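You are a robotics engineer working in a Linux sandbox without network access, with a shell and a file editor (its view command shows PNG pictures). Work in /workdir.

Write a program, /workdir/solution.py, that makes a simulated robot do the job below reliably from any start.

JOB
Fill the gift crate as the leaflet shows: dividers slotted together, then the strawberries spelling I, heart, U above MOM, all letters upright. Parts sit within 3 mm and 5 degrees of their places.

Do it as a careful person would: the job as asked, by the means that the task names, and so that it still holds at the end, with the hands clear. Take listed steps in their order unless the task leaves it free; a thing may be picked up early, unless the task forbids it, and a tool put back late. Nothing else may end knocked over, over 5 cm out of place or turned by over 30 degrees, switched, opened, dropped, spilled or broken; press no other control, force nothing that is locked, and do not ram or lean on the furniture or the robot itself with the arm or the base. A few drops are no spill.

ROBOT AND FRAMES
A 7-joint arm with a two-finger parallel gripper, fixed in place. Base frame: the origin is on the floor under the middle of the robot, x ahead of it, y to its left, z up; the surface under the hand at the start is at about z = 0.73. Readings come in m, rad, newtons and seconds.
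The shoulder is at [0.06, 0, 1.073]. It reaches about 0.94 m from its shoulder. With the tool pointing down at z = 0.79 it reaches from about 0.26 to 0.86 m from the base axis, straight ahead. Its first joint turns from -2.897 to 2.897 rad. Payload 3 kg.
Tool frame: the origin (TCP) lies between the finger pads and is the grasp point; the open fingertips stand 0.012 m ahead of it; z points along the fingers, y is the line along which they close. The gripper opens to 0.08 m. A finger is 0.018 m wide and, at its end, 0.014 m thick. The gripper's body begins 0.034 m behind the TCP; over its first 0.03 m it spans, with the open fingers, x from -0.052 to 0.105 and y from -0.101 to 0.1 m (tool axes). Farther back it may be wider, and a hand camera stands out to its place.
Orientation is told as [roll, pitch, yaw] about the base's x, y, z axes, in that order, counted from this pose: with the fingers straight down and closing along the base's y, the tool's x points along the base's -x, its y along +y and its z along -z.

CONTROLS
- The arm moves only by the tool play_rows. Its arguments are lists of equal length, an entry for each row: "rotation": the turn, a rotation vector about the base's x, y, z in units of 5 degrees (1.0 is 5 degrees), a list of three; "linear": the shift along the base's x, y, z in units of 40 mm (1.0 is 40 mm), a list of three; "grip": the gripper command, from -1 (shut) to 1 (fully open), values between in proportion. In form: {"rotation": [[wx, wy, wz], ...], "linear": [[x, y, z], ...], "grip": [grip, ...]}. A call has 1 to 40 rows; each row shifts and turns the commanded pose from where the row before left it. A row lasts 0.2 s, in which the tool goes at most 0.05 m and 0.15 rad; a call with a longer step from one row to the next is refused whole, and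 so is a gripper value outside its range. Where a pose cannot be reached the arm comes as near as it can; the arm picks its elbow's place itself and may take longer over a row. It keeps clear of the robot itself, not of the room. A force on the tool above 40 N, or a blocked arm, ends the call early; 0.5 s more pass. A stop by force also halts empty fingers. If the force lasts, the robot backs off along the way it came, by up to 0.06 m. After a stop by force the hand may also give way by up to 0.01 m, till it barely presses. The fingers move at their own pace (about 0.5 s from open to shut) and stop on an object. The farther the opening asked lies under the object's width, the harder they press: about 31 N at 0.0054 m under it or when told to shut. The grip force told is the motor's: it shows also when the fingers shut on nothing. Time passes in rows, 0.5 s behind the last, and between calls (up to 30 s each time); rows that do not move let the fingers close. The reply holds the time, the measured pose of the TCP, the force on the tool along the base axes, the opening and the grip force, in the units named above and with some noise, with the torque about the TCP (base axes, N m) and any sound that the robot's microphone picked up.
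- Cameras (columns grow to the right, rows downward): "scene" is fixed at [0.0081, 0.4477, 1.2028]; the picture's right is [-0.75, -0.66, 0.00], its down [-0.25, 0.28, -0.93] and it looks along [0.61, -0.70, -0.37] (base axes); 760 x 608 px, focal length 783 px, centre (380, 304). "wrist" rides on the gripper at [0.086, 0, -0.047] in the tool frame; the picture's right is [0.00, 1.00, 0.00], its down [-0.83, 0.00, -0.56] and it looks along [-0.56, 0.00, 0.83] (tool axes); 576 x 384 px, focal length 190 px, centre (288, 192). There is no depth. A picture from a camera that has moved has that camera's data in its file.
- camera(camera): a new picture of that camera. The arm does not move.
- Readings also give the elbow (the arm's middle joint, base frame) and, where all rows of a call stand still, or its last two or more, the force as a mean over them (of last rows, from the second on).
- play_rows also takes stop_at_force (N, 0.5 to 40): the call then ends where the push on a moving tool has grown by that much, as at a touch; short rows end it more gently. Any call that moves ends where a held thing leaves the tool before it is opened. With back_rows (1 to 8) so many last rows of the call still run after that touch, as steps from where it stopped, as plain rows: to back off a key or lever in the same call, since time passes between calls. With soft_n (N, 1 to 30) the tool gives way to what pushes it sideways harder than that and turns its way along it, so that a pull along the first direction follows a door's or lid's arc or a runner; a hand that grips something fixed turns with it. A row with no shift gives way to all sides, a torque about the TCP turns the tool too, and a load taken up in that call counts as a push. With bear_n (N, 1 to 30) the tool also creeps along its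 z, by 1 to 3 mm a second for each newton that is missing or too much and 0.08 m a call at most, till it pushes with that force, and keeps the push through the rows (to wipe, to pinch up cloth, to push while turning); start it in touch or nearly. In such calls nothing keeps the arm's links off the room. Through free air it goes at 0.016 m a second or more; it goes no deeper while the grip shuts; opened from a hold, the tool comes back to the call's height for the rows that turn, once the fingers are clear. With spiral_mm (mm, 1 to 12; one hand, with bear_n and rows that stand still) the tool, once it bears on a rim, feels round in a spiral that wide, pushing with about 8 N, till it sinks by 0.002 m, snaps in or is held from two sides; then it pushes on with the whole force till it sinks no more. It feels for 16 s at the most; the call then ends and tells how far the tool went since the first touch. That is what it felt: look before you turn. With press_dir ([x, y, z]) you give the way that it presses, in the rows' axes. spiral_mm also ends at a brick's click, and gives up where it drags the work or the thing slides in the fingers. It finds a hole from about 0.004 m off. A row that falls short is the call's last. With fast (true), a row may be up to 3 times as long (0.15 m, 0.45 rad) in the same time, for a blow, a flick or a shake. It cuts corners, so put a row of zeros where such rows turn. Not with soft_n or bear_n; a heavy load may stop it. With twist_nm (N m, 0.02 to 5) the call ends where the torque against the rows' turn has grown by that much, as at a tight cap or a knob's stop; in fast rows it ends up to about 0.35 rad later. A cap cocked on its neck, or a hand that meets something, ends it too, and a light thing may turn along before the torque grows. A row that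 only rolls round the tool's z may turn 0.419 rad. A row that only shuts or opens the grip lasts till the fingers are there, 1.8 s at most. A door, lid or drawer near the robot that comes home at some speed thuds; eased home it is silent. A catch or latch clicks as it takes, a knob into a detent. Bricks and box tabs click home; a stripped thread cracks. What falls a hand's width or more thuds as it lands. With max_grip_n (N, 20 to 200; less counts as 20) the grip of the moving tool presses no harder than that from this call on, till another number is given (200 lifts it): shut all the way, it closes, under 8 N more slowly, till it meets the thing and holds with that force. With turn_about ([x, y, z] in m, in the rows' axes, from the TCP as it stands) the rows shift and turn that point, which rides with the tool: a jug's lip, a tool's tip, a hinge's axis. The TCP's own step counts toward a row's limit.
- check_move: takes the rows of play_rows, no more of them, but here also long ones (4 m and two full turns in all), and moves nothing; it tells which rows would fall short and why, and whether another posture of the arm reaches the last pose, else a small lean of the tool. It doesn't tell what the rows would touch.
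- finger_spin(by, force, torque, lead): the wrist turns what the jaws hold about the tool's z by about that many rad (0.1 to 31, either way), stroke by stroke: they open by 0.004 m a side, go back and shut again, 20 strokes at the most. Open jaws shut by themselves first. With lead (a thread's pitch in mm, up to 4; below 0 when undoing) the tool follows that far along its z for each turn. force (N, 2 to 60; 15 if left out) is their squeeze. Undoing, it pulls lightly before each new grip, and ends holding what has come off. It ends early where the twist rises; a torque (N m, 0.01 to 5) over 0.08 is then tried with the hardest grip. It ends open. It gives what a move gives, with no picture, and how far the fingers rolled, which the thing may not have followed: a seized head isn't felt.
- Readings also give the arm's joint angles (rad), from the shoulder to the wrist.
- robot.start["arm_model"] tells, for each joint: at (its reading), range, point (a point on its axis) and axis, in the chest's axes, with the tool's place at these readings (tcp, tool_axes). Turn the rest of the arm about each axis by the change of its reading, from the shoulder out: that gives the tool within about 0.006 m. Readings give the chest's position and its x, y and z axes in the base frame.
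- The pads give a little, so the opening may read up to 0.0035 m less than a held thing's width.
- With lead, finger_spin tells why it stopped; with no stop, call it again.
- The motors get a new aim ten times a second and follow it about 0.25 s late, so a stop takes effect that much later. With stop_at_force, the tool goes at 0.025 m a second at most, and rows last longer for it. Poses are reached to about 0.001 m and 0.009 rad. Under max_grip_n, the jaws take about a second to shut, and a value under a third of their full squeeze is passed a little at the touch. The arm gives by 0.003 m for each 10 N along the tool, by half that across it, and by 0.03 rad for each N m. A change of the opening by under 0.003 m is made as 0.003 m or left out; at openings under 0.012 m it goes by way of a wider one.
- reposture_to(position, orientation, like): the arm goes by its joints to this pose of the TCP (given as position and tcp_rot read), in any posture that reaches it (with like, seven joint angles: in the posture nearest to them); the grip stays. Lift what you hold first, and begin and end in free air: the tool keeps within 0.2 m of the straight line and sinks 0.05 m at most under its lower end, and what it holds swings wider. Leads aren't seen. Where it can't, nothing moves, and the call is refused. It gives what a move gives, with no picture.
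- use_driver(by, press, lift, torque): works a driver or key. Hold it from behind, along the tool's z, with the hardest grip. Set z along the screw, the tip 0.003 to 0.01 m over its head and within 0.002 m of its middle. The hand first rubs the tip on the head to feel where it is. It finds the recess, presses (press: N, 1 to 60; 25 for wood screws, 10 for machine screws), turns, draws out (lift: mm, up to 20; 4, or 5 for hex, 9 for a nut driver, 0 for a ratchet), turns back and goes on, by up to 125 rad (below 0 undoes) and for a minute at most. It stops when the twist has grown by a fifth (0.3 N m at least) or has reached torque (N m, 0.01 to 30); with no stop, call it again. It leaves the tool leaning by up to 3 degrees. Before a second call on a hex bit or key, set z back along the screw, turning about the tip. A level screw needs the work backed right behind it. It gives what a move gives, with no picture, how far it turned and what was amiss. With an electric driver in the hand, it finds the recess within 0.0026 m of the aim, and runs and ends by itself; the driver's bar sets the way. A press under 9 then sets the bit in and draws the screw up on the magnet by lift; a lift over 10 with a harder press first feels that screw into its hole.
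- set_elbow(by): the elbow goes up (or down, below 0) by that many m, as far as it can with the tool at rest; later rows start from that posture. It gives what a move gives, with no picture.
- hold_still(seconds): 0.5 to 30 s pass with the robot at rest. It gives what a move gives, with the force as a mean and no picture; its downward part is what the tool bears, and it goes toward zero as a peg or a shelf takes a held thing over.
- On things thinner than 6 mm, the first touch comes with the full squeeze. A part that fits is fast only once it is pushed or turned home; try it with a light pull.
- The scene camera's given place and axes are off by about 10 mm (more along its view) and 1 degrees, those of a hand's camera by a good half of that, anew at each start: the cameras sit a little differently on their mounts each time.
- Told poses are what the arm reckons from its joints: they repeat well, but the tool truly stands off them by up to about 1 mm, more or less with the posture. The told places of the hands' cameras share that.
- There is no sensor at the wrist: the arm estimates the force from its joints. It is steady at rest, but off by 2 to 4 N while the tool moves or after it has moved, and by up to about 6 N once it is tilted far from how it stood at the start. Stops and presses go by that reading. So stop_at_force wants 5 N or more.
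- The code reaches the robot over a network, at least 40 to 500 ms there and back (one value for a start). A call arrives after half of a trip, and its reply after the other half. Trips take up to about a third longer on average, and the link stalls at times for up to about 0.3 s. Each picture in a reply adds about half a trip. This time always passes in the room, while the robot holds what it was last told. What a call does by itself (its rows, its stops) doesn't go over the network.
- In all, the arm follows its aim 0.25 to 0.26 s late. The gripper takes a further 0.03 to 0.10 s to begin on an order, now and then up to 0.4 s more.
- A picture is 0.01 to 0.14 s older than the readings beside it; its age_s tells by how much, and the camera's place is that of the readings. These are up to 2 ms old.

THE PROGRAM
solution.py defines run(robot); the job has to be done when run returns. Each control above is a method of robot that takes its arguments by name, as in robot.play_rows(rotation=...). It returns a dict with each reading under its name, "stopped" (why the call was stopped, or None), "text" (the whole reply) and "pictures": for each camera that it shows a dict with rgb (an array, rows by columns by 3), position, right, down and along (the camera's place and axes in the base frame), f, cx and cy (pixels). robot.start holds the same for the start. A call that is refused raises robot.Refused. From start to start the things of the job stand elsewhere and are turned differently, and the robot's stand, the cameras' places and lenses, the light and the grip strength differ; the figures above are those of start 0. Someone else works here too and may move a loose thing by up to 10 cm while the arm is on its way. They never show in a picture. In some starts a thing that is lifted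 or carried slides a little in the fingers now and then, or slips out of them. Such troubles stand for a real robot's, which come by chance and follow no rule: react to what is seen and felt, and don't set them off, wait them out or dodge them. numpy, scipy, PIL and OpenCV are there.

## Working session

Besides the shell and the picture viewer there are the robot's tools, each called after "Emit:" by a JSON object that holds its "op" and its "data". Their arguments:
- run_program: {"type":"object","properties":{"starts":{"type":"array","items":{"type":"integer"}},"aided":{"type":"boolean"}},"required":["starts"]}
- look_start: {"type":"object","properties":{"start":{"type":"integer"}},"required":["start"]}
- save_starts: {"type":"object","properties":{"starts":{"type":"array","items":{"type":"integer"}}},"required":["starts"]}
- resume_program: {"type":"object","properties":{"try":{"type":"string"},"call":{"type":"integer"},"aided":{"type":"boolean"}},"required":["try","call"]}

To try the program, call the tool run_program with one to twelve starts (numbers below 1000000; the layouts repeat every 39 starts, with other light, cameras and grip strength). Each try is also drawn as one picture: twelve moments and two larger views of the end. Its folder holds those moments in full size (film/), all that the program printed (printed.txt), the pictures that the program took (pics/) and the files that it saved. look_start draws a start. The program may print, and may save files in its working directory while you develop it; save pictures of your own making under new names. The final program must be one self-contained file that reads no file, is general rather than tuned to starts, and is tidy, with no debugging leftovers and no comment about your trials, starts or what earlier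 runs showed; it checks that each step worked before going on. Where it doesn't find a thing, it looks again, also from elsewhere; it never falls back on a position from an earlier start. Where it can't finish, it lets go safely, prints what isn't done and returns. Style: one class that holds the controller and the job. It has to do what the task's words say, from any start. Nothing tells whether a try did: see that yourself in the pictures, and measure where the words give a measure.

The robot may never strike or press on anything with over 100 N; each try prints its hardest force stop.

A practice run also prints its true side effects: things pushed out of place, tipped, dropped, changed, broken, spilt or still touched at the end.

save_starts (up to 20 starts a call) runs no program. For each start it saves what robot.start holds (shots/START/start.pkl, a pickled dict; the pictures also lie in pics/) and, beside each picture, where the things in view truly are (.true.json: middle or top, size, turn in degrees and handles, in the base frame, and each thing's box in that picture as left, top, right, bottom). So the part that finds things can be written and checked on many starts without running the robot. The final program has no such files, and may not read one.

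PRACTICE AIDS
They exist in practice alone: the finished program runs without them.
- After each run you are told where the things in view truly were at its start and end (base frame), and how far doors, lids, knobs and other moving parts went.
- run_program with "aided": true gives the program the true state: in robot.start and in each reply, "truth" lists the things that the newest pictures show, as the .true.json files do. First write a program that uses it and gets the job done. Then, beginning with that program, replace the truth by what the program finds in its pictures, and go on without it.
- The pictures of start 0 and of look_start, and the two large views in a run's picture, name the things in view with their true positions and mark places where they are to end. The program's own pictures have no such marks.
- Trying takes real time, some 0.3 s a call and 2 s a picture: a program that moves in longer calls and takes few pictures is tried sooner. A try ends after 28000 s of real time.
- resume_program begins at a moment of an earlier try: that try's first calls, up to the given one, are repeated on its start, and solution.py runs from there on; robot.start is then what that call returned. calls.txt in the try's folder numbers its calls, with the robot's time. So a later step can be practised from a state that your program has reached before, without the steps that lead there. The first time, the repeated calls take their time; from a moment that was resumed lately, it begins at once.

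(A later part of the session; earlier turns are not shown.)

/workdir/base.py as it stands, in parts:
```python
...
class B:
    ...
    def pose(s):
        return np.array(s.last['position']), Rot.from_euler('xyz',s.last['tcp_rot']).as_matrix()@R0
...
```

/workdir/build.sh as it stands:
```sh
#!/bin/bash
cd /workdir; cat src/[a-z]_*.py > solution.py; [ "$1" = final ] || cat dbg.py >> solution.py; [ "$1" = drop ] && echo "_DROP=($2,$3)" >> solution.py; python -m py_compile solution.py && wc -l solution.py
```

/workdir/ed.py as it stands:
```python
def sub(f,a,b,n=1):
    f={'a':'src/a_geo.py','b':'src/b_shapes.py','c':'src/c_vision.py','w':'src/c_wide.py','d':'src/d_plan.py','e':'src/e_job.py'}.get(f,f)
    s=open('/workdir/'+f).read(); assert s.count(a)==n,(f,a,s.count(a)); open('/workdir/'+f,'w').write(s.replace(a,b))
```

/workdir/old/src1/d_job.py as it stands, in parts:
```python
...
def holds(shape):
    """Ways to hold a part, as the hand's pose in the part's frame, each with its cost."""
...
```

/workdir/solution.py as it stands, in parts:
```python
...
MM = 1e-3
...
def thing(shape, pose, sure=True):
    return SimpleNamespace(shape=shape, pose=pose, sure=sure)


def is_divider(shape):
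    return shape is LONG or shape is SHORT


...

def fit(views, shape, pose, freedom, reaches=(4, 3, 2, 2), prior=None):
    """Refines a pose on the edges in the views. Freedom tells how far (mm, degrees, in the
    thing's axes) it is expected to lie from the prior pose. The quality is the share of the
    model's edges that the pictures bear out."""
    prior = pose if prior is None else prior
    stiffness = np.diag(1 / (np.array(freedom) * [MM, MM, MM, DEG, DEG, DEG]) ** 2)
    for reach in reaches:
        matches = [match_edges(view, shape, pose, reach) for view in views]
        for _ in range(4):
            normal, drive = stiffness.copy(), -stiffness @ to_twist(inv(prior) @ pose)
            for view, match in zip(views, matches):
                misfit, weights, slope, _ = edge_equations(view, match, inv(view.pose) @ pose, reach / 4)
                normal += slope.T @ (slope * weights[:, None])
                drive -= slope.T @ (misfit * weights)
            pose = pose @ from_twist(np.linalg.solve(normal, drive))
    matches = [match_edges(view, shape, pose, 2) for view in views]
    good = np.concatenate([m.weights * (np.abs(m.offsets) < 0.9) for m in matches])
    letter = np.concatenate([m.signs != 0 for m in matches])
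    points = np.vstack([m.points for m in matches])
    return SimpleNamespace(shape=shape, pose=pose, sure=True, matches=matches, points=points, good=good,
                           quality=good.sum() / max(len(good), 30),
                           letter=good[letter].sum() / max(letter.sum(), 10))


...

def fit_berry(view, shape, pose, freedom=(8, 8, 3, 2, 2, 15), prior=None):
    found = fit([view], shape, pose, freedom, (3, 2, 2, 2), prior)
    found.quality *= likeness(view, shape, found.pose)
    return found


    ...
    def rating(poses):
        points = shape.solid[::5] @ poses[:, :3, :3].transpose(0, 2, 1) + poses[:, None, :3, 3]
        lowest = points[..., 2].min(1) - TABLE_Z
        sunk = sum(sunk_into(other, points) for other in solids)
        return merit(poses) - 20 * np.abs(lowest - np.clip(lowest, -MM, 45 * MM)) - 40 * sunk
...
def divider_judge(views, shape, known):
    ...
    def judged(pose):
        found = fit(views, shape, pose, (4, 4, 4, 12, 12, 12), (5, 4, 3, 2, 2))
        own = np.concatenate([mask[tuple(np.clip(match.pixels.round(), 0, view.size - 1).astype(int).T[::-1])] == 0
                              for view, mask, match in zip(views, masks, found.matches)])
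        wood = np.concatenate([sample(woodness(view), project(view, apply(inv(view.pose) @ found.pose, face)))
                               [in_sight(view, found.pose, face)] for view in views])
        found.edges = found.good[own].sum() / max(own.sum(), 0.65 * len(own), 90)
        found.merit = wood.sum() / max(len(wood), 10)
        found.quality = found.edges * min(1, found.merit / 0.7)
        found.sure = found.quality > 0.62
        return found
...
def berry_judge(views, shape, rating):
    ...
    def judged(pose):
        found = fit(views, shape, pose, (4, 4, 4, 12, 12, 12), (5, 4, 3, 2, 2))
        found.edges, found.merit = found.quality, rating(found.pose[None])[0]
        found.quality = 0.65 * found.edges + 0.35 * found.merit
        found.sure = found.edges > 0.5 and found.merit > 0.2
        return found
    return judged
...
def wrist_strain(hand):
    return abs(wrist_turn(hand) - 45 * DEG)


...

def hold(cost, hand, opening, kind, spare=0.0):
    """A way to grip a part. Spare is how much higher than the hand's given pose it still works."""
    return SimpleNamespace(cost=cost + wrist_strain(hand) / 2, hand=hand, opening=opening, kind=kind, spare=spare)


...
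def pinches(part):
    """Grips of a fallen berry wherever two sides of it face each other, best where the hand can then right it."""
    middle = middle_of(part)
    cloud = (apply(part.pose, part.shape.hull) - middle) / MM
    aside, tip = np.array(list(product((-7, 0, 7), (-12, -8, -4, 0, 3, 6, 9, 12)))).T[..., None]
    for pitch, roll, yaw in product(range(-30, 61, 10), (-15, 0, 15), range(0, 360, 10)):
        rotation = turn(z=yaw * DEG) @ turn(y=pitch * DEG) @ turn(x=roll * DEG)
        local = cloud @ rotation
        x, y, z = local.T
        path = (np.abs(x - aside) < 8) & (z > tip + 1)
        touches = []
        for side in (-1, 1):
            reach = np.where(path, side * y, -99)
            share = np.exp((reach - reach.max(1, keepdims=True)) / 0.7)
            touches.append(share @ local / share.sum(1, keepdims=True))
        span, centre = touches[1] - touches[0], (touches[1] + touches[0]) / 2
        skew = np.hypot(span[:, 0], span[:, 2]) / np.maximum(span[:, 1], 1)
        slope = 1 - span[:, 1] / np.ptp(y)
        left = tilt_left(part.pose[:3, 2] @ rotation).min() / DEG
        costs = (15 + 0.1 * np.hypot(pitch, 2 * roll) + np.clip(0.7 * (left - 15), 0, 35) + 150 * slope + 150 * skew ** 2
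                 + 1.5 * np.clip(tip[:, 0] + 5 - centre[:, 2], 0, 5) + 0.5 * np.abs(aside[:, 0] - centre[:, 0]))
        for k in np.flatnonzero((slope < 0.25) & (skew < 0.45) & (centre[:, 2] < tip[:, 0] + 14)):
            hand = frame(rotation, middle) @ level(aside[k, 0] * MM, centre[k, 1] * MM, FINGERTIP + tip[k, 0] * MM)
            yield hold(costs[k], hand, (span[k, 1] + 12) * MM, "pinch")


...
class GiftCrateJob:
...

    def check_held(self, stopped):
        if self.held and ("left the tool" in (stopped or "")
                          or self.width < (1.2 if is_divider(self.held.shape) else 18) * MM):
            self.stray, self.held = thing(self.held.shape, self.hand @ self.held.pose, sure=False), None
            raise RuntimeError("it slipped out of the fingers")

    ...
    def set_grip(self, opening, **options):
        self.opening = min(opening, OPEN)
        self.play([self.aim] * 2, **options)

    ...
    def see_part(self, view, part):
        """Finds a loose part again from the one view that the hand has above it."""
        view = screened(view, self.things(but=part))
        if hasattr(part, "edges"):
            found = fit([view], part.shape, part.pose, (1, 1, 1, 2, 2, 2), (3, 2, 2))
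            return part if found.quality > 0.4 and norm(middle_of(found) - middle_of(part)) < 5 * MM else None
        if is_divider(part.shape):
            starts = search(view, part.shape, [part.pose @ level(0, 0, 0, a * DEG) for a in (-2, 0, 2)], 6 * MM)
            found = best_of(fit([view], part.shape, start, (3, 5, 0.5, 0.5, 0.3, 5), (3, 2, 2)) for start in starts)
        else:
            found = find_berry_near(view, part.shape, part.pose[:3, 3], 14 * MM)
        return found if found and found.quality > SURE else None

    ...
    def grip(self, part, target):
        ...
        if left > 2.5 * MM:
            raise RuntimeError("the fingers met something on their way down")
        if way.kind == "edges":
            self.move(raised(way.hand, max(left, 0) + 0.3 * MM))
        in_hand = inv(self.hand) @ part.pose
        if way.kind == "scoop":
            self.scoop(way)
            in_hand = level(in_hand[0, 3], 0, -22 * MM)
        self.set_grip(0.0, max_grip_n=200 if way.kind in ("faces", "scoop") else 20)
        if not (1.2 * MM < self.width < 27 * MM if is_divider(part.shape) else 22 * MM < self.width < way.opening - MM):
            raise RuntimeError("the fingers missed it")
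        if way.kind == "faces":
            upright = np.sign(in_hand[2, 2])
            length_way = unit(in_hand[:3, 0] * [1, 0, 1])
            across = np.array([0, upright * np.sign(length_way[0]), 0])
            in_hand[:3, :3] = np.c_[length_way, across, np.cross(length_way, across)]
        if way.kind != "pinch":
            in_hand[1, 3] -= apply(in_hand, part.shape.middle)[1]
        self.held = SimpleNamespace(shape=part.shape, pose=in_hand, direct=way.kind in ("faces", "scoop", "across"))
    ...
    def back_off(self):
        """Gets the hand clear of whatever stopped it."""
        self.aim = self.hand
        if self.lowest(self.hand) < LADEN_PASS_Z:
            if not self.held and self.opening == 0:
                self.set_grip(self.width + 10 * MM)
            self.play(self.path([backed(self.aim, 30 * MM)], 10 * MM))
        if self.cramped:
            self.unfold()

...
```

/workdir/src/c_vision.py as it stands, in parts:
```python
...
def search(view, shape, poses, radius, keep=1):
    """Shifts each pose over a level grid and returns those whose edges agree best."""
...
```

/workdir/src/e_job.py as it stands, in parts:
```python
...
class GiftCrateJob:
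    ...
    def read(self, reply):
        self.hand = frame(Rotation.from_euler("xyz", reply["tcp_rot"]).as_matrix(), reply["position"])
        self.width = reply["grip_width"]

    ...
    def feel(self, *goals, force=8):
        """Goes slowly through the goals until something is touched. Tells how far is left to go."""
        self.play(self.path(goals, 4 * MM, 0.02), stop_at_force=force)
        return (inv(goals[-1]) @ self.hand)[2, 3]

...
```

```bash
cd /workdir && python - <<'P'
import re
for r in ['028_start26','028_start32']:
    L=open(f'runs/{r}/trace.txt').read().split('\n')
    last=None;lastline=0
    for i,l in enumerate(L):
        m=re.search(r'True crate<([-\d.]+) ([-\d.]+) [-\d.]+ y([-\d.]+)',l)
        if m:
            v=[float(x) for x in m.groups()]
            if last and abs(v[0]-last[0])+abs(v[1]-last[1])>8 and i>120:
                print('=====',r,last,v)
                for k in range(lastline,i+1):
                    s=L[k].strip()
                    if 'PIC' in s or s.startswith('= (view') or s.startswith('look_ar'): continue
                    print('  ',re.sub(r'\(<.*?\) =','',s)[:150])
            last=v;lastline=i
P
```

```text
===== 028_start26 [443.0, 403.3, 26.5] [481.1, 435.6, 5.1]
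   see_crate(view) = True crate<443.0 403.3 729.8 y26.5 t0.1> q0.84
   = berry heart<522.8 398.3 750.7 y74.7 t57.9> q0.72 e0.76 m0.66 TRUTH d[0.2, -1.1, 0.4] tilt60 dyaw-2
   = berry heart<522.8 398.3 750.7 y74.7 t57.9> q0.72 e0.76 m0.66
   plan_grip(berry heart<522.8 398.3 750.7 y74.7 t57.9> q0.72 e0.76 m0.66, <427.8 434.0 735.8 y26.5 t0.1>) = pinch c31 o66 <511.1 380.6 764.2 y91.3 t18.0
   take(berry heart<522.8 398.3 750.7 y74.7 t57.9> q0.72 e0.76 m0.66, <427.8 434.0 735.8 y26.5 t0.1>)
   grip(berry heart<522.8 398.3 750.7 y74.7 t57.9> q0.72 e0.76 m0.66, <427.8 434.0 735.8 y26.5 t0.1>)
   plan_grip(berry heart<522.8 398.3 750.7 y74.7 t57.9> q0.72 e0.76 m0.66, <427.8 434.0 735.8 y26.5 t0.1>) = pinch c31 o66 <511.1 380.6 764.2 y91.3 t18.0
   #200 t443 play_rows rows 22 -> [498.4, 388.9, 808.9] y90.0 w65.7 gf0 F[-0.0, 1.0, 0.0]
   see_part(view, berry heart<522.8 398.3 750.7 y74.7 t57.9> q0.72 e0.76 m0.66) = berry heart<522.8 398.3 750.7 y74.7 t57.9> q0.72 e0.76 m0.66 TRUTH d[0.
   plan_grip(berry heart<522.8 398.3 750.7 y74.7 t57.9> q0.72 e0.76 m0.66, <427.8 434.0 735.8 y26.5 t0.1>) = pinch c31 o66 <511.1 380.6 764.2 y91.3 t18.0
   #202 t448 play_rows rows 2 -> [498.4, 388.9, 808.9] y90.0 w65.7 gf0 F[-0.0, 0.0, 0.0]
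   #203 t450 play_rows rows 2 -> [503.8, 385.5, 792.7] y90.0 w65.7 gf0 F[2.0, 0.0, 1.0]
   feel(<511.1 380.6 764.2 y91.3 t18.0>)
   #204 t452 play_rows rows 8 -> [510.9, 381.4, 765.6] y90.0 w65.7 gf0 F[-0.0, 0.0, 0.0] stopped in row 8: the force on the tool changed by as much a
   = 0.0015
   #205 t456 play_rows rows 2 -> [510.5, 382.7, 769.1] y90.5 w10.5 gf17 F[1.0, -0.0, 9.0]
   !! grip: RuntimeError('the fingers missed it')
   !! take: RuntimeError('the fingers missed it')
   back_off()
   #206 t458 play_rows rows 2 -> [510.2, 382.8, 769.5] y90.9 w20.8 gf0 F[1.0, 1.0, 0.0]
   #207 t460 play_rows rows 4 -> [502.3, 386.2, 793.8] y89.9 w20.8 gf0 F[1.0, 0.0, 1.0]
   examine(berry heart<522.8 398.3 750.7 y74.7 t57.9> q0.72 e0.76 m0.66)
   #208 t463 play_rows rows 11 -> [514.6, 386.1, 837.8] y129.9 w80.0 gf0 F[-0.0, 1.0, -1.0]
   #210 t466 play_rows rows 14 -> [514.5, 386.5, 838.4] y45.4 w80.0 gf0 F[1.0, 0.0, -0.0]
   #212 t470 play_rows rows 14 -> [514.4, 386.5, 839.6] y-39.8 w80.0 gf0 F[1.0, -0.0, 1.0]
   find_in((view, view, view), berry heart<522.8 398.3 750.7 y74.7 t57.9> q0.72 e0.76 m0.66, 0.0300)
   see_crate(view) = True crate<481.1 435.6 729.8 y5.1 t0.0> q0.85
===== 028_start32 [571.5, -69.9, -101.0] [575.0, -76.0, -101.6]
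   see_crate(view) = True crate<571.5 -69.9 729.1 y-101.0 t0.0> q0.86
   = berry I<607.6 -89.1 763.0 y-159.2 t121.1> q0.61 e0.65 m0.55 TRUTH d[0.0, -0.3, -1.3] tilt118 dyaw-6
   = berry I<607.6 -89.1 763.0 y-159.2 t121.1> q0.61 e0.65 m0.55
   plan_grip(berry I<607.6 -89.1 763.0 y-159.2 t121.1> q0.61 e0.65 m0.55, <615.6 -21.4 735.1 y-100.9 t0.0>) = pinch c66 o63 <615.6 -75.5 773.5 y-70.0 t20
   take(berry I<607.6 -89.1 763.0 y-159.2 t121.1> q0.61 e0.65 m0.55, <615.6 -21.4 735.1 y-100.9 t0.0>)
   grip(berry I<607.6 -89.1 763.0 y-159.2 t121.1> q0.61 e0.65 m0.55, <615.6 -21.4 735.1 y-100.9 t0.0>)
   plan_grip(berry I<607.6 -89.1 763.0 y-159.2 t121.1> q0.61 e0.65 m0.55, <615.6 -21.4 735.1 y-100.9 t0.0>) = pinch c66 o63 <615.6 -75.5 773.5 y-70.0 t20
   #163 t422 play_rows rows 8 -> [609.7, -59.7, 818.4] y-70.2 w65.0 gf0 F[0.0, -0.0, -3.0]
   see_part(view, berry I<607.6 -89.1 763.0 y-159.2 t121.1> q0.61 e0.65 m0.55) = berry I<607.6 -89.1 763.0 y-159.2 t121.1> q0.61 e0.65 m0.55 TRUTH d[0.0,
   plan_grip(berry I<607.6 -89.1 763.0 y-159.2 t121.1> q0.61 e0.65 m0.55, <615.6 -21.4 735.1 y-100.9 t0.0>) = pinch c66 o63 <615.6 -75.5 773.5 y-70.0 t20
   #165 t434 play_rows rows 2 -> [609.7, -59.7, 818.4] y-70.2 w65.0 gf0 F[0.0, -0.0, -3.0]
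   #166 t435 play_rows rows 2 -> [612.1, -65.9, 801.3] y-69.8 w65.0 gf0 F[2.0, 1.0, -3.0]
   feel(<615.6 -75.5 773.5 y-70.0 t20.0>)
   #167 t438 play_rows rows 8 -> [615.9, -75.5, 775.2] y-69.8 w65.0 gf0 F[-2.0, 1.0, -2.0] stopped in row 8: the force on the tool changed by as much a
   = 0.0016
   #168 t440 play_rows rows 2 -> [615.2, -75.0, 777.2] y-70.0 w47.5 gf18 F[-2.0, 2.0, 4.0]
   = pinch c66 o63 <615.6 -75.5 773.5 y-70.0 t20.0>
   #169 t441 play_rows rows 4 -> [615.4, -75.2, 786.4] y-70.0 w22.1 gf0 F[-1.0, -0.0, -2.0] stopped in row 4: the held thing left the tool; the commande
   !! take: RuntimeError('it slipped out of the fingers')
   back_off()
   #170 t443 play_rows rows 2 -> [615.5, -74.9, 786.6] y-70.0 w32.3 gf0 F[0.0, -0.0, -3.0]
   #171 t444 play_rows rows 3 -> [611.3, -65.6, 814.1] y-69.9 w32.3 gf0 F[1.0, 0.0, -2.0]
   search_for(berry I, [0.613, -0.075, 0.765])
   #172 t447 play_rows rows 8 -> [612.9, -75.3, 899.7] y-88.0 w79.9 gf0 F[1.0, -1.0, -3.0]
   #174 t451 play_rows rows 14 -> [613.4, -75.7, 900.3] y-2.7 w79.9 gf0 F[0.0, -1.0, -2.0]
   #176 t455 play_rows rows 14 -> [613.3, -75.6, 900.1] y82.1 w79.9 gf0 F[2.0, -0.0, -2.0]
   see_berries(view) = None (berry heart<512.2 -251.0 728.7 y-150.9 t1.5> q0.77, berry M<616.2 -285.2 731.0 y-125.6 t0.4> q0.77, berry M<689.3 -365.6 732
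   find_in((view, view, view), berry I<613.1 -75.5 730.0 y0.0 t0.0>, 0.1300)
   see_crate(view) = True crate<575.0 -76.0 729.0 y-101.6 t0.0> q0.87
===== 028_start32 [574.8, -76.4, -101.6] [568.6, -62.2, -105.8]
   see_crate(view) = True crate<574.8 -76.4 729.0 y-101.6 t0.0> q0.90
   = berry I<616.6 -99.4 762.9 y-120.8 t123.8> q0.65 e0.66 m0.65 TRUTH d[-0.7, -1.3, -0.2] tilt120 dyaw-3
   = berry I<616.6 -99.4 762.9 y-120.8 t123.8> q0.65 e0.66 m0.65
   plan_grip(berry I<616.6 -99.4 762.9 y-120.8 t123.8> q0.65 e0.66 m0.65, <619.4 -28.3 735.1 y-101.6 t0.0>) = pinch c60 o65 <614.1 -87.1 765.3 y-20.0 t15
   take(berry I<616.6 -99.4 762.9 y-120.8 t123.8> q0.65 e0.66 m0.65, <619.4 -28.3 735.1 y-101.6 t0.0>)
   grip(berry I<616.6 -99.4 762.9 y-120.8 t123.8> q0.65 e0.66 m0.65, <619.4 -28.3 735.1 y-101.6 t0.0>)
   plan_grip(berry I<616.6 -99.4 762.9 y-120.8 t123.8> q0.65 e0.66 m0.65, <619.4 -28.3 735.1 y-101.6 t0.0>) = pinch c60 o65 <614.1 -87.1 765.3 y-20.0 t15
   #184 t487 play_rows rows 14 -> [609.4, -99.1, 812.3] y-20.0 w65.0 gf0 F[1.0, -1.0, -0.0]
   see_part(view, berry I<616.6 -99.4 762.9 y-120.8 t123.8> q0.65 e0.66 m0.65) = berry I<616.6 -99.4 762.9 y-120.8 t123.8> q0.65 e0.66 m0.65 TRUTH d[-0.7
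   plan_grip(berry I<616.6 -99.4 762.9 y-120.8 t123.8> q0.65 e0.66 m0.65, <619.4 -28.3 735.1 y-101.6 t0.0>) = pinch c60 o65 <614.1 -87.1 765.3 y-20.0 t15
   #186 t494 play_rows rows 2 -> [609.3, -99.0, 812.2] y-20.0 w65.0 gf0 F[1.0, -1.0, -1.0]
   #187 t495 play_rows rows 2 -> [611.3, -94.7, 794.3] y-20.0 w65.0 gf0 F[-1.0, -1.0, -2.0]
   feel(<614.1 -87.1 765.3 y-20.0 t15.0>)
   #188 t498 play_rows rows 8 -> [614.2, -87.6, 766.0] y-20.0 w65.0 gf1 F[1.0, -1.0, -2.0]
   = 0.0008
   #189 t504 play_rows rows 2 -> [614.0, -88.0, 767.0] y-20.0 w46.2 gf17 F[0.0, -4.0, 2.0]
   = pinch c60 o65 <614.1 -87.1 765.3 y-20.0 t15.0>
   #190 t505 play_rows rows 4 -> [613.6, -87.6, 778.5] y-20.0 w21.1 gf3 F[-1.0, 0.0, 2.0]
   park(3)
   #191 t507 play_rows rows 32 -> [613.7, -87.4, 821.3] y-19.9 w0.0 gf29 F[0.0, -1.0, -2.0] stopped in row 3: the held thing left the tool; the commande
   !! park: RuntimeError('it slipped out of the fingers')
   back_off()
   search_for(berry I, [0.614, -0.085, 0.809])
   #192 t510 play_rows rows 14 -> [615.0, -85.0, 900.2] y-88.7 w79.9 gf0 F[1.0, -1.0, -1.0]
   #194 t514 play_rows rows 14 -> [614.5, -85.4, 899.9] y-3.8 w79.9 gf0 F[1.0, -0.0, -2.0]
   #196 t518 play_rows rows 14 -> [615.0, -85.2, 900.1] y81.3 w79.9 gf0 F[-0.0, -0.0, -1.0]
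   see_berries(view) = None (berry M<616.3 -285.7 730.5 y-125.8 t0.5> q0.83, berry heart<512.2 -249.5 729.5 y-152.6 t2.2> q0.79, berry I<597.7 -75.5 738.
   plan_grip(berry I<597.7 -75.5 738.2 y-113.4 t1.0> q0.77, <619.4 -28.3 735.1 y-101.6 t0.0>) = across c21 o43 <605.1 -78.7 775.2 y-23.4 t0.0>
   take(berry I<597.7 -75.5 738.2 y-113.4 t1.0> q0.77, <619.4 -28.3 735.1 y-101.6 t0.0>)
   grip(berry I<597.7 -75.5 738.2 y-113.4 t1.0> q0.77, <619.4 -28.3 735.1 y-101.6 t0.0>)
   plan_grip(berry I<597.7 -75.5 738.2 y-113.4 t1.0> q0.77, <619.4 -28.3 735.1 y-101.6 t0.0>) = across c21 o43 <605.1 -78.7 775.2 y-23.4 t0.0>
   #198 t529 play_rows rows 17 -> [604.9, -78.1, 823.4] y-23.5 w41.9 gf0 F[0.0, -0.0, -2.0]
   see_part(view, berry I<597.7 -75.5 738.2 y-113.4 t1.0> q0.77) = berry I<597.4 -75.2 737.6 y-113.1 t1.3> q0.84 TRUTH d[-2.0, -0.4, 1.6] tilt0 dyaw-1
   plan_grip(berry I<597.4 -75.2 737.6 y-113.1 t1.3> q0.77, <619.4 -28.3 735.1 y-101.6 t0.0>) = across c22 o43 <604.8 -78.3 774.6 y-23.1 t0.0>
   #200 t531 play_rows rows 2 -> [604.8, -78.2, 822.0] y-22.9 w41.9 gf0 F[1.0, -0.0, -3.0]
   #201 t532 play_rows rows 2 -> [605.0, -77.8, 804.6] y-22.9 w41.9 gf0 F[0.0, -1.0, -0.0]
   feel(<604.8 -78.3 774.6 y-23.1 t0.0>)
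   #202 t535 play_rows rows 8 -> [605.1, -78.2, 775.0] y-22.9 w41.9 gf0 F[-0.0, -2.0, -1.0]
   = 0.0004
   #203 t537 play_rows rows 2 -> [606.3, -79.0, 780.4] y-23.2 w19.8 gf12 F[1.0, -1.0, 10.0]
   !! grip: RuntimeError('the fingers missed it')
   !! take: RuntimeError('the fingers missed it')
   back_off()
   #204 t540 play_rows rows 2 -> [607.5, -80.1, 786.6] y-23.3 w30.0 gf0 F[0.0, 0.0, -2.0]
   #205 t541 play_rows rows 3 -> [605.0, -78.1, 804.4] y-23.3 w30.0 gf0 F[0.0, -0.0, -2.0]
   examine(berry I<597.4 -75.2 737.6 y-113.1 t1.3> q0.77)
   #206 t545 play_rows rows 12 -> [595.5, -74.7, 835.2] y-87.7 w79.9 gf0 F[1.0, -1.0, -1.0]
   #208 t549 play_rows rows 14 -> [596.9, -74.5, 837.0] y-2.8 w79.9 gf0 F[0.0, -0.0, -2.0]
   #210 t553 play_rows rows 14 -> [596.6, -74.5, 838.0] y81.9 w79.9 gf0 F[0.0, -1.0, -1.0]
   find_in((view, view, view), berry I<597.4 -75.2 737.6 y-113.1 t1.3> q0.77, 0.0300)
   see_crate(view) = True crate<568.6 -62.2 729.1 y-105.8 t0.0> q0.85
===== 028_start32 [568.9, -62.2, -105.7] [587.8, -64.7, -98.4]
   see_crate(view) = True crate<568.9 -62.2 729.1 y-105.7 t0.1> q0.93
   = berry heart<577.7 -115.7 761.6 y-70.5 t123.7> q0.53 e0.59 m0.42 TRUTH d[-0.8, -0.7, -0.7] tilt118 dyaw-8
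   = berry heart<577.7 -115.7 761.6 y-70.5 t123.7> q0.53 e0.59 m0.42
   plan_grip(berry heart<577.7 -115.7 761.6 y-70.5 t123.7> q0.53 e0.59 m0.42, <601.6 -71.3 735.0 y-105.7 t0.2>) = pinch c51 o62 <574.7 -132.1 771.1 y76.0
   take(berry heart<577.7 -115.7 761.6 y-70.5 t123.7> q0.53 e0.59 m0.42, <601.6 -71.3 735.0 y-105.7 t0.2>)
   grip(berry heart<577.7 -115.7 761.6 y-70.5 t123.7> q0.53 e0.59 m0.42, <601.6 -71.3 735.0 y-105.7 t0.2>)
   plan_grip(berry heart<577.7 -115.7 761.6 y-70.5 t123.7> q0.53 e0.59 m0.42, <601.6 -71.3 735.0 y-105.7 t0.2>) = pinch c51 o62 <574.7 -132.1 771.1 y76.0
   #278 t715 play_rows rows 29 -> [558.4, -153.5, 810.9] y80.1 w61.7 gf0 F[-0.0, -4.0, -2.0]
   see_part(view, berry heart<577.7 -115.7 761.6 y-70.5 t123.7> q0.53 e0.59 m0.42) = berry heart<577.7 -115.7 761.6 y-70.5 t123.7> q0.53 e0.59 m0.42 TRUT
   plan_grip(berry heart<577.7 -115.7 761.6 y-70.5 t123.7> q0.53 e0.59 m0.42, <601.6 -71.3 735.0 y-105.7 t0.2>) = pinch c51 o62 <574.7 -132.1 771.1 y76.0
   #280 t718 play_rows rows 2 -> [558.3, -153.5, 811.0] y80.1 w61.7 gf0 F[-0.0, -3.0, -2.0]
   #281 t719 play_rows rows 2 -> [563.8, -145.3, 796.2] y80.3 w61.7 gf0 F[0.0, -3.0, -2.0]
   feel(<574.7 -132.1 771.1 y76.0 t33.2>)
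   #282 t722 play_rows rows 8 -> [574.7, -132.3, 771.6] y79.8 w61.7 gf0 F[-2.0, -1.0, -3.0]
   = 0.0005
   #283 t726 play_rows rows 2 -> [574.5, -132.7, 772.5] y80.2 w3.3 gf20 F[-1.0, -3.0, 3.0]
   !! grip: RuntimeError('the fingers missed it')
   !! take: RuntimeError('the fingers missed it')
   back_off()
   #284 t727 play_rows rows 2 -> [574.6, -132.9, 771.3] y80.2 w13.2 gf0 F[-1.0, -2.0, -1.0]
   #285 t729 play_rows rows 4 -> [564.7, -145.4, 796.5] y80.2 w13.2 gf0 F[-0.0, -1.0, -2.0]
   examine(berry heart<577.7 -115.7 761.6 y-70.5 t123.7> q0.53 e0.59 m0.42)
   #286 t731 play_rows rows 9 -> [577.9, -129.7, 840.0] y75.6 w79.9 gf0 F[-1.0, -0.0, -2.0]
   #288 t735 play_rows rows 14 -> [577.8, -130.1, 840.0] y-9.3 w79.9 gf0 F[-0.0, -0.0, -1.0]
   #290 t740 play_rows rows 14 -> [578.0, -130.2, 839.8] y-94.1 w79.9 gf0 F[0.0, -1.0, -2.0]
   find_in((view, view, view), berry heart<577.7 -115.7 761.6 y-70.5 t123.7> q0.53 e0.59 m0.42, 0.0300)
   see_crate(view) = True crate<587.8 -64.7 729.3 y-98.4 t0.1> q0.84
===== 028_start32 [587.8, -64.7, -98.4] [597.6, -53.3, -99.3]
   see_crate(view) = True crate<587.8 -64.7 729.3 y-98.4 t0.1> q0.84
   = berry heart<609.2 -109.5 761.8 y-101.9 t123.6> q0.52 e0.59 m0.39 TRUTH d[-0.9, -1.8, -0.6] tilt118 dyaw8
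   = berry heart<609.2 -109.5 761.8 y-101.9 t123.6> q0.52 e0.59 m0.39
   is_seated(berry heart<609.2 -109.5 761.8 y-101.9 t123.6> q0.52 e0.59 m0.39, 4, 1.0000) = False off 56.0mm 123.7deg rel [41.3, -6.4, 26.7, -3.4]
   plan_grip(berry heart<609.2 -109.5 761.8 y-101.9 t123.6> q0.52 e0.59 m0.39, <621.6 -69.5 735.1 y-98.4 t0.0>) = pinch c45 o61 <602.1 -127.6 766.6 y77.3
   take(berry heart<609.2 -109.5 761.8 y-101.9 t123.6> q0.52 e0.59 m0.39, <621.6 -69.5 735.1 y-98.4 t0.0>)
   grip(berry heart<609.2 -109.5 761.8 y-101.9 t123.6> q0.52 e0.59 m0.39, <621.6 -69.5 735.1 y-98.4 t0.0>)
   plan_grip(berry heart<609.2 -109.5 761.8 y-101.9 t123.6> q0.52 e0.59 m0.39, <621.6 -69.5 735.1 y-98.4 t0.0>) = pinch c45 o61 <602.1 -127.6 766.6 y77.3
   #292 t753 play_rows rows 28 -> [587.5, -139.9, 808.9] y79.8 w61.1 gf0 F[-0.0, -1.0, -0.0]
   see_part(view, berry heart<609.2 -109.5 761.8 y-101.9 t123.6> q0.52 e0.59 m0.39) = berry heart<609.2 -109.5 761.8 y-101.9 t123.6> q0.52 e0.59 m0.39 TR
   plan_grip(berry heart<609.2 -109.5 761.8 y-101.9 t123.6> q0.52 e0.59 m0.39, <621.6 -69.5 735.1 y-98.4 t0.0>) = pinch c45 o61 <602.1 -127.6 766.6 y77.3
   #294 t756 play_rows rows 2 -> [587.8, -140.7, 809.9] y79.8 w61.1 gf0 F[-0.0, -1.0, -0.0]
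   #295 t757 play_rows rows 2 -> [593.0, -135.6, 793.8] y79.8 w61.1 gf0 F[-0.0, -2.0, -2.0]
   feel(<602.1 -127.6 766.6 y77.3 t24.8>)
   #296 t760 play_rows rows 8 -> [602.6, -127.8, 766.4] y80.2 w61.1 gf0 F[-1.0, -1.0, -1.0]
   = -0.0003
   #297 t766 play_rows rows 2 -> [602.9, -127.8, 766.9] y80.2 w53.1 gf17 F[-1.0, -3.0, 2.0]
   = pinch c45 o61 <602.1 -127.6 766.6 y77.3 t24.8>
   #298 t767 play_rows rows 4 -> [603.1, -127.6, 780.1] y80.0 w31.0 gf7 F[0.0, -2.0, 5.0]
   park(4)
   #299 t775 play_rows rows 33 -> [430.8, -210.8, 780.8] y-61.3 w0.0 gf29 F[-2.0, -1.0, -2.0]
   !! park: RuntimeError('it slipped out of the fingers')
   back_off()
   #300 t776 play_rows rows 2 -> [430.8, -210.8, 780.9] y-61.3 w9.9 gf0 F[-2.0, -1.0, -2.0]
   #301 t778 play_rows rows 3 -> [444.3, -234.2, 793.5] y-61.3 w9.9 gf0 F[-2.0, -1.0, -2.0]
   search_for(berry heart, [0.427, -0.198, 0.774])
   #302 t782 play_rows rows 18 -> [427.6, -198.3, 900.4] y-108.6 w79.9 gf0 F[0.0, -1.0, -3.0]
   #304 t786 play_rows rows 14 -> [427.1, -198.3, 899.9] y-23.3 w79.9 gf0 F[-1.0, -2.0, -2.0]
   #306 t790 play_rows rows 14 -> [427.5, -198.6, 900.2] y61.7 w79.9 gf0 F[-1.0, -1.0, -3.0]
   see_berries(view) = None (berry M<690.9 -365.9 731.3 y-102.7 t0.2> q0.82, berry M<617.9 -284.3 731.1 y-131.6 t0.2> q0.78, berry U<720.4 -275.3 730.2 y
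   find_in((view, view, view), berry heart<426.8 -197.8 730.0 y0.0 t0.0>, 0.1300) = berry heart<560.7 -106.9 786.9 y-109.3 t120.7> q0.19 e0.34 m-0.08 TRU
   examine(berry heart<560.7 -106.9 786.9 y-109.3 t120.7> q0.19 e0.34 m-0.08)
   #308 t799 play_rows rows 8 -> [565.1, -120.5, 839.5] y76.5 w79.9 gf0 F[2.0, -1.0, -2.0]
   #310 t803 play_rows rows 14 -> [565.1, -120.5, 840.3] y-8.7 w79.9 gf0 F[0.0, -0.0, -2.0]
   #312 t807 play_rows rows 14 -> [565.6, -120.3, 840.1] y-93.4 w79.9 gf0 F[0.0, -1.0, -1.0]
   find_in((view, view, view), berry heart<560.7 -106.9 786.9 y-109.3 t120.7> q0.19 e0.34 m-0.08, 0.0300)
   see_crate(view) = True crate<597.6 -53.3 729.0 y-99.3 t0.0> q0.81
```

```bash
cd /workdir && ls runs/028_start26 && python - <<'P'
import re,glob
for f in sorted(glob.glob('runs/0[12]*/trace.txt')):
    L=[l.strip() for l in open(f)]
    for i,l in enumerate(L):
        if l.startswith('feel(') and i>4:
            pl=[x for x in L[max(0,i-5):i] if x.startswith('plan_grip')]
            if pl and '= pinch' in pl[-1] and 'park' not in ''.join(L[i-3:i]):
                m=re.search(r'berry (\w+)<[-\d.]+ [-\d.]+ ([\d.]+) y[-\d.]+ t([\d.]+)>.*pinch c(\d+) o(\d+) <[-\d.]+ [-\d.]+ ([\d.]+)',pl[-1])
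                ws=[];end=''
                for x in L[i+1:i+14]:
                    w=re.search(r' w([\d.]+) ',x)
                    if w: ws.append(w[1])
                    if x.startswith('!!') or x.startswith('let_go'): end=x[:44]; break
                print(f[5:16],m[1],'z',m[2],'t',m[3],'c',m[4],'span',int(m[5])-12,'hz',m[6],ws[1:],end)
P
```

```text
calls.txt
film
film.png
log.pkl
pics
printed.txt
solution.py
trace.txt
027_start24 M z 744.5 t 68.1 c 21 span 50 hz 758.9 ['47.3', '47.3', '47.3', '47.3'] let_go()
027_start25 U z 755.2 t 126.4 c 39 span 53 hz 748.8 ['53.0', '53.0', '52.9', '52.9'] let_go()
027_start25 U z 755.2 t 124.1 c 46 span 54 hz 757.0 ['49.9', '45.8', '45.8'] !! park: RuntimeError('a move was stopped: o
027_start25 M z 748.2 t 69.0 c 22 span 52 hz 762.3 ['51.7', '51.7', '32.4'] !! park: RuntimeError('it slipped out of the
027_start25 M z 748.4 t 69.3 c 20 span 54 hz 762.0 ['54.7', '54.7', '54.7', '54.7'] let_go()
027_start25 M z 755.6 t 116.3 c 34 span 50 hz 759.4 ['46.5', '46.5', '22.7'] !! park: RuntimeError('it slipped out of the
027_start25 M z 743.9 t 67.8 c 20 span 50 hz 758.4 ['48.9', '48.9', '48.8', '48.8'] let_go()
027_start26 heart z 750.1 t 70.2 c 19 span 53 hz 759.8 ['48.5', '47.7', '47.7'] !! park: RuntimeError('a move was stopped: o
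028_start26 heart z 752.3 t 69.4 c 44 span 40 hz 776.3 ['37.8', '16.4'] !! take: RuntimeError('it slipped out of the
028_start26 heart z 752.5 t 69.1 c 42 span 40 hz 776.6 ['38.4', '0.0'] !! take: RuntimeError('it slipped out of the
028_start26 heart z 750.7 t 57.9 c 31 span 54 hz 764.2 ['10.5'] !! grip: RuntimeError('the fingers missed it
028_start26 heart z 753.3 t 72.1 c 48 span 40 hz 777.9 ['0.0', '0.0', '79.4', '79.4', '79.4'] 
028_start26 heart z 746.4 t 36.4 c 28 span 50 hz 775.1 ['44.1', '44.1', '44.1', '44.1'] let_go()
028_start26 heart z 747.2 t 77.0 c 19 span 50 hz 759.1 ['42.8', '42.8', '42.8', '42.8', '42.8'] let_go()
028_start32 I z 762.3 t 106.0 c 46 span 46 hz 776.5 ['40.3', '13.9'] !! take: RuntimeError('it slipped out of the
028_start32 I z 763.2 t 120.1 c 66 span 44 hz 766.0 ['45.9', '31.0', '4.6'] !! park: RuntimeError('it slipped out of the
028_start32 I z 763.0 t 121.1 c 66 span 51 hz 773.5 ['47.5', '22.1'] !! take: RuntimeError('it slipped out of the
028_start32 I z 762.9 t 123.8 c 60 span 53 hz 765.3 ['46.2', '21.1', '0.0'] !! park: RuntimeError('it slipped out of the
028_start32 heart z 761.6 t 123.7 c 51 span 50 hz 771.1 ['3.3'] !! grip: RuntimeError('the fingers missed it
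028_start32 heart z 761.8 t 123.6 c 45 span 49 hz 766.6 ['53.1', '31.0', '0.0'] !! park: RuntimeError('it slipped out of the
028_start32 heart z 770.9 t 150.4 c 61 span 38 hz 774.1 ['38.0', '38.0', '38.0', '38.0'] let_go()
028_start32 heart z 760.9 t 153.6 c 52 span 54 hz 749.7 ['54.8', '54.8', '54.8', '54.8'] let_go()
028_start32 heart z 754.5 t 122.6 c 37 span 52 hz 749.1 ['50.5', '50.5', '50.5', '50.5'] let_go()
```

```bash
cd /workdir && cp -r src old/src_0930 && cat ed.py && cat > /tmp/p1.py <<'P'
from ed import sub
# pinches close only a little past the berry
sub('d','''def hold(cost, hand, opening, kind, spare=0.0):
    """A way to grip a part. Spare is how much higher than the hand's given pose it still works."""
    return SimpleNamespace(cost=cost + wrist_strain(hand) / 2, hand=hand, opening=opening, kind=kind, spare=spare)
''','''def hold(cost, hand, opening, kind, spare=0.0, shut=0.0):
    """A way to grip a part. Spare is how much higher than the hand's given pose it still works; shut is the
    opening that the fingers close to."""
    return SimpleNamespace(cost=cost + wrist_strain(hand) / 2, hand=hand, opening=opening, kind=kind,
                           spare=spare, shut=shut)
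''')
sub('d','''"""Grips of a fallen berry wherever two sides of it face each other, best where the hand can then right it."""''',
'''"""Grips of a fallen berry wherever two sides of it face each other, best where the hand can then right it.
    The fingers close only a little past its width, so that they sweep nothing along if it gets away."""''')
sub('d','''(span[k, 1] + 12) * MM, "pinch")''','''(span[k, 1] + 12) * MM, "pinch", shut=(span[k, 1] - 13) * MM)''')
sub('e','''        if self.held and ("left the tool" in (stopped or "")
                          or self.width < (1.2 if is_divider(self.held.shape) else 18) * MM):
            self.stray, self.held = thing(self.held.shape, self.hand @ self.held.pose, sure=False), None
''','''        if self.held and ("left the tool" in (stopped or "") or not self.holds(self.held.shape)):
            self.stray, self.held = thing(self.held.shape, self.hand @ self.held.pose, sure=False), None
            self.set_grip(self.width + 10 * MM)
''')
sub('e','''    def check_held(self, stopped):
''','''    def holds(self, shape):
        """Whether the closing fingers stand at a width that such a part can have."""
        least, most = (0, 27 * MM) if is_divider(shape) else (20 * MM, 62 * MM)
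        return max(least, self.opening + 1.2 * MM) < self.width < most

    def check_held(self, stopped):
''')
sub('e','''        self.set_grip(0.0, max_grip_n=200 if way.kind in ("faces", "scoop") else 20)
        if not (1.2 * MM < self.width < 27 * MM if is_divider(part.shape) else 22 * MM < self.width < way.opening - MM):
''','''        self.set_grip(way.shut, max_grip_n=200 if way.kind in ("faces", "scoop") else 20)
        if not self.holds(part.shape) or self.width > way.opening - MM:
            self.set_grip(self.width + 10 * MM)
''')
sub('e','''            if not self.held and self.opening == 0:
                self.set_grip(self.width + 10 * MM)
''','')
# tidy
sub('c','def fit(views, shape, pose, freedom, reaches=(4, 3, 2, 2), prior=None):','def fit(views, shape, pose, freedom, reaches=(4, 3, 2, 2)):')
sub('c','''thing's axes) it is expected to lie from the prior pose.''','''thing's axes) it is expected to lie from the given pose.''')
sub('c','    prior = pose if prior is None else prior\n','    prior = pose\n')
sub('c','''    letter = np.concatenate([m.signs != 0 for m in matches])
''','')
sub('c','''    return SimpleNamespace(shape=shape, pose=pose, sure=True, matches=matches, points=points, good=good,
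                           quality=good.sum() / max(len(good), 30),
                           letter=good[letter].sum() / max(letter.sum(), 10))''','''    return SimpleNamespace(shape=shape, pose=pose, sure=True, view_count=len(views), matches=matches,
                           points=points, good=good, quality=good.sum() / max(len(good), 30))''')
sub('c','''def fit_berry(view, shape, pose, freedom=(8, 8, 3, 2, 2, 15), prior=None):
    found = fit([view], shape, pose, freedom, (3, 2, 2, 2), prior)''','''def fit_berry(view, shape, pose):
    found = fit([view], shape, pose, (8, 8, 3, 2, 2, 15), (3, 2, 2, 2))''')
sub('w','''        found.edges = found.good[own].sum() / max(own.sum(), 0.65 * len(own), 90)
        found.merit = wood.sum() / max(len(wood), 10)
        found.quality = found.edges * min(1, found.merit / 0.7)
''','''        edges = found.good[own].sum() / max(own.sum(), 0.65 * len(own), 90)
        found.quality = edges * min(1, wood.sum() / max(len(wood), 10) / 0.7)
''')
sub('w','''        found.edges, found.merit = found.quality, rating(found.pose[None])[0]
        found.quality = 0.65 * found.edges + 0.35 * found.merit
        found.sure = found.edges > 0.5 and found.merit > 0.2
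''','''        edges, colours = found.quality, rating(found.pose[None])[0]
        found.quality = 0.65 * edges + 0.35 * colours
        found.sure = edges > 0.5 and colours > 0.2
''')
sub('e','''        """Finds a loose part again from the one view that the hand has above it."""''','''        """Finds a loose part again from the one view that the hand has above it. A pose that was measured from
        several sides is only confirmed."""''')
sub('e','if hasattr(part, "edges"):','if part.view_count > 1:')
P
PYTHONPATH=. python /tmp/p1.py && grep -n "\.letter\b\|\.merit\|\.edges" src/*.py; ./build.sh final; awk 'length>120{print FILENAME": "FNR": "length}' src/*.py; python -m pyflakes solution.py 2>&1 | head; python -m pycodestyle --max-line-length=120 solution.py 2>&1 | head -3
```

```text
def sub(f,a,b,n=1):
    f={'a':'src/a_geo.py','b':'src/b_shapes.py','c':'src/c_vision.py','w':'src/c_wide.py','d':'src/d_plan.py','e':'src/e_job.py'}.get(f,f)
    s=open('/workdir/'+f).read(); assert s.count(a)==n,(f,a,s.count(a)); open('/workdir/'+f,'w').write(s.replace(a,b))
1907 solution.py
src/c_wide.py: 31: 121
src/c_wide.py: 68: 125
src/d_plan.py: 94: 124
src/d_plan.py: 165: 121
src/d_plan.py: 192: 122
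src/e_job.py: 254: 122
src/e_job.py: 282: 121
src/e_job.py: 515: 121
src/e_job.py: 552: 121
python3.13: No module named pyflakes
python3.13: No module named pycodestyle
```

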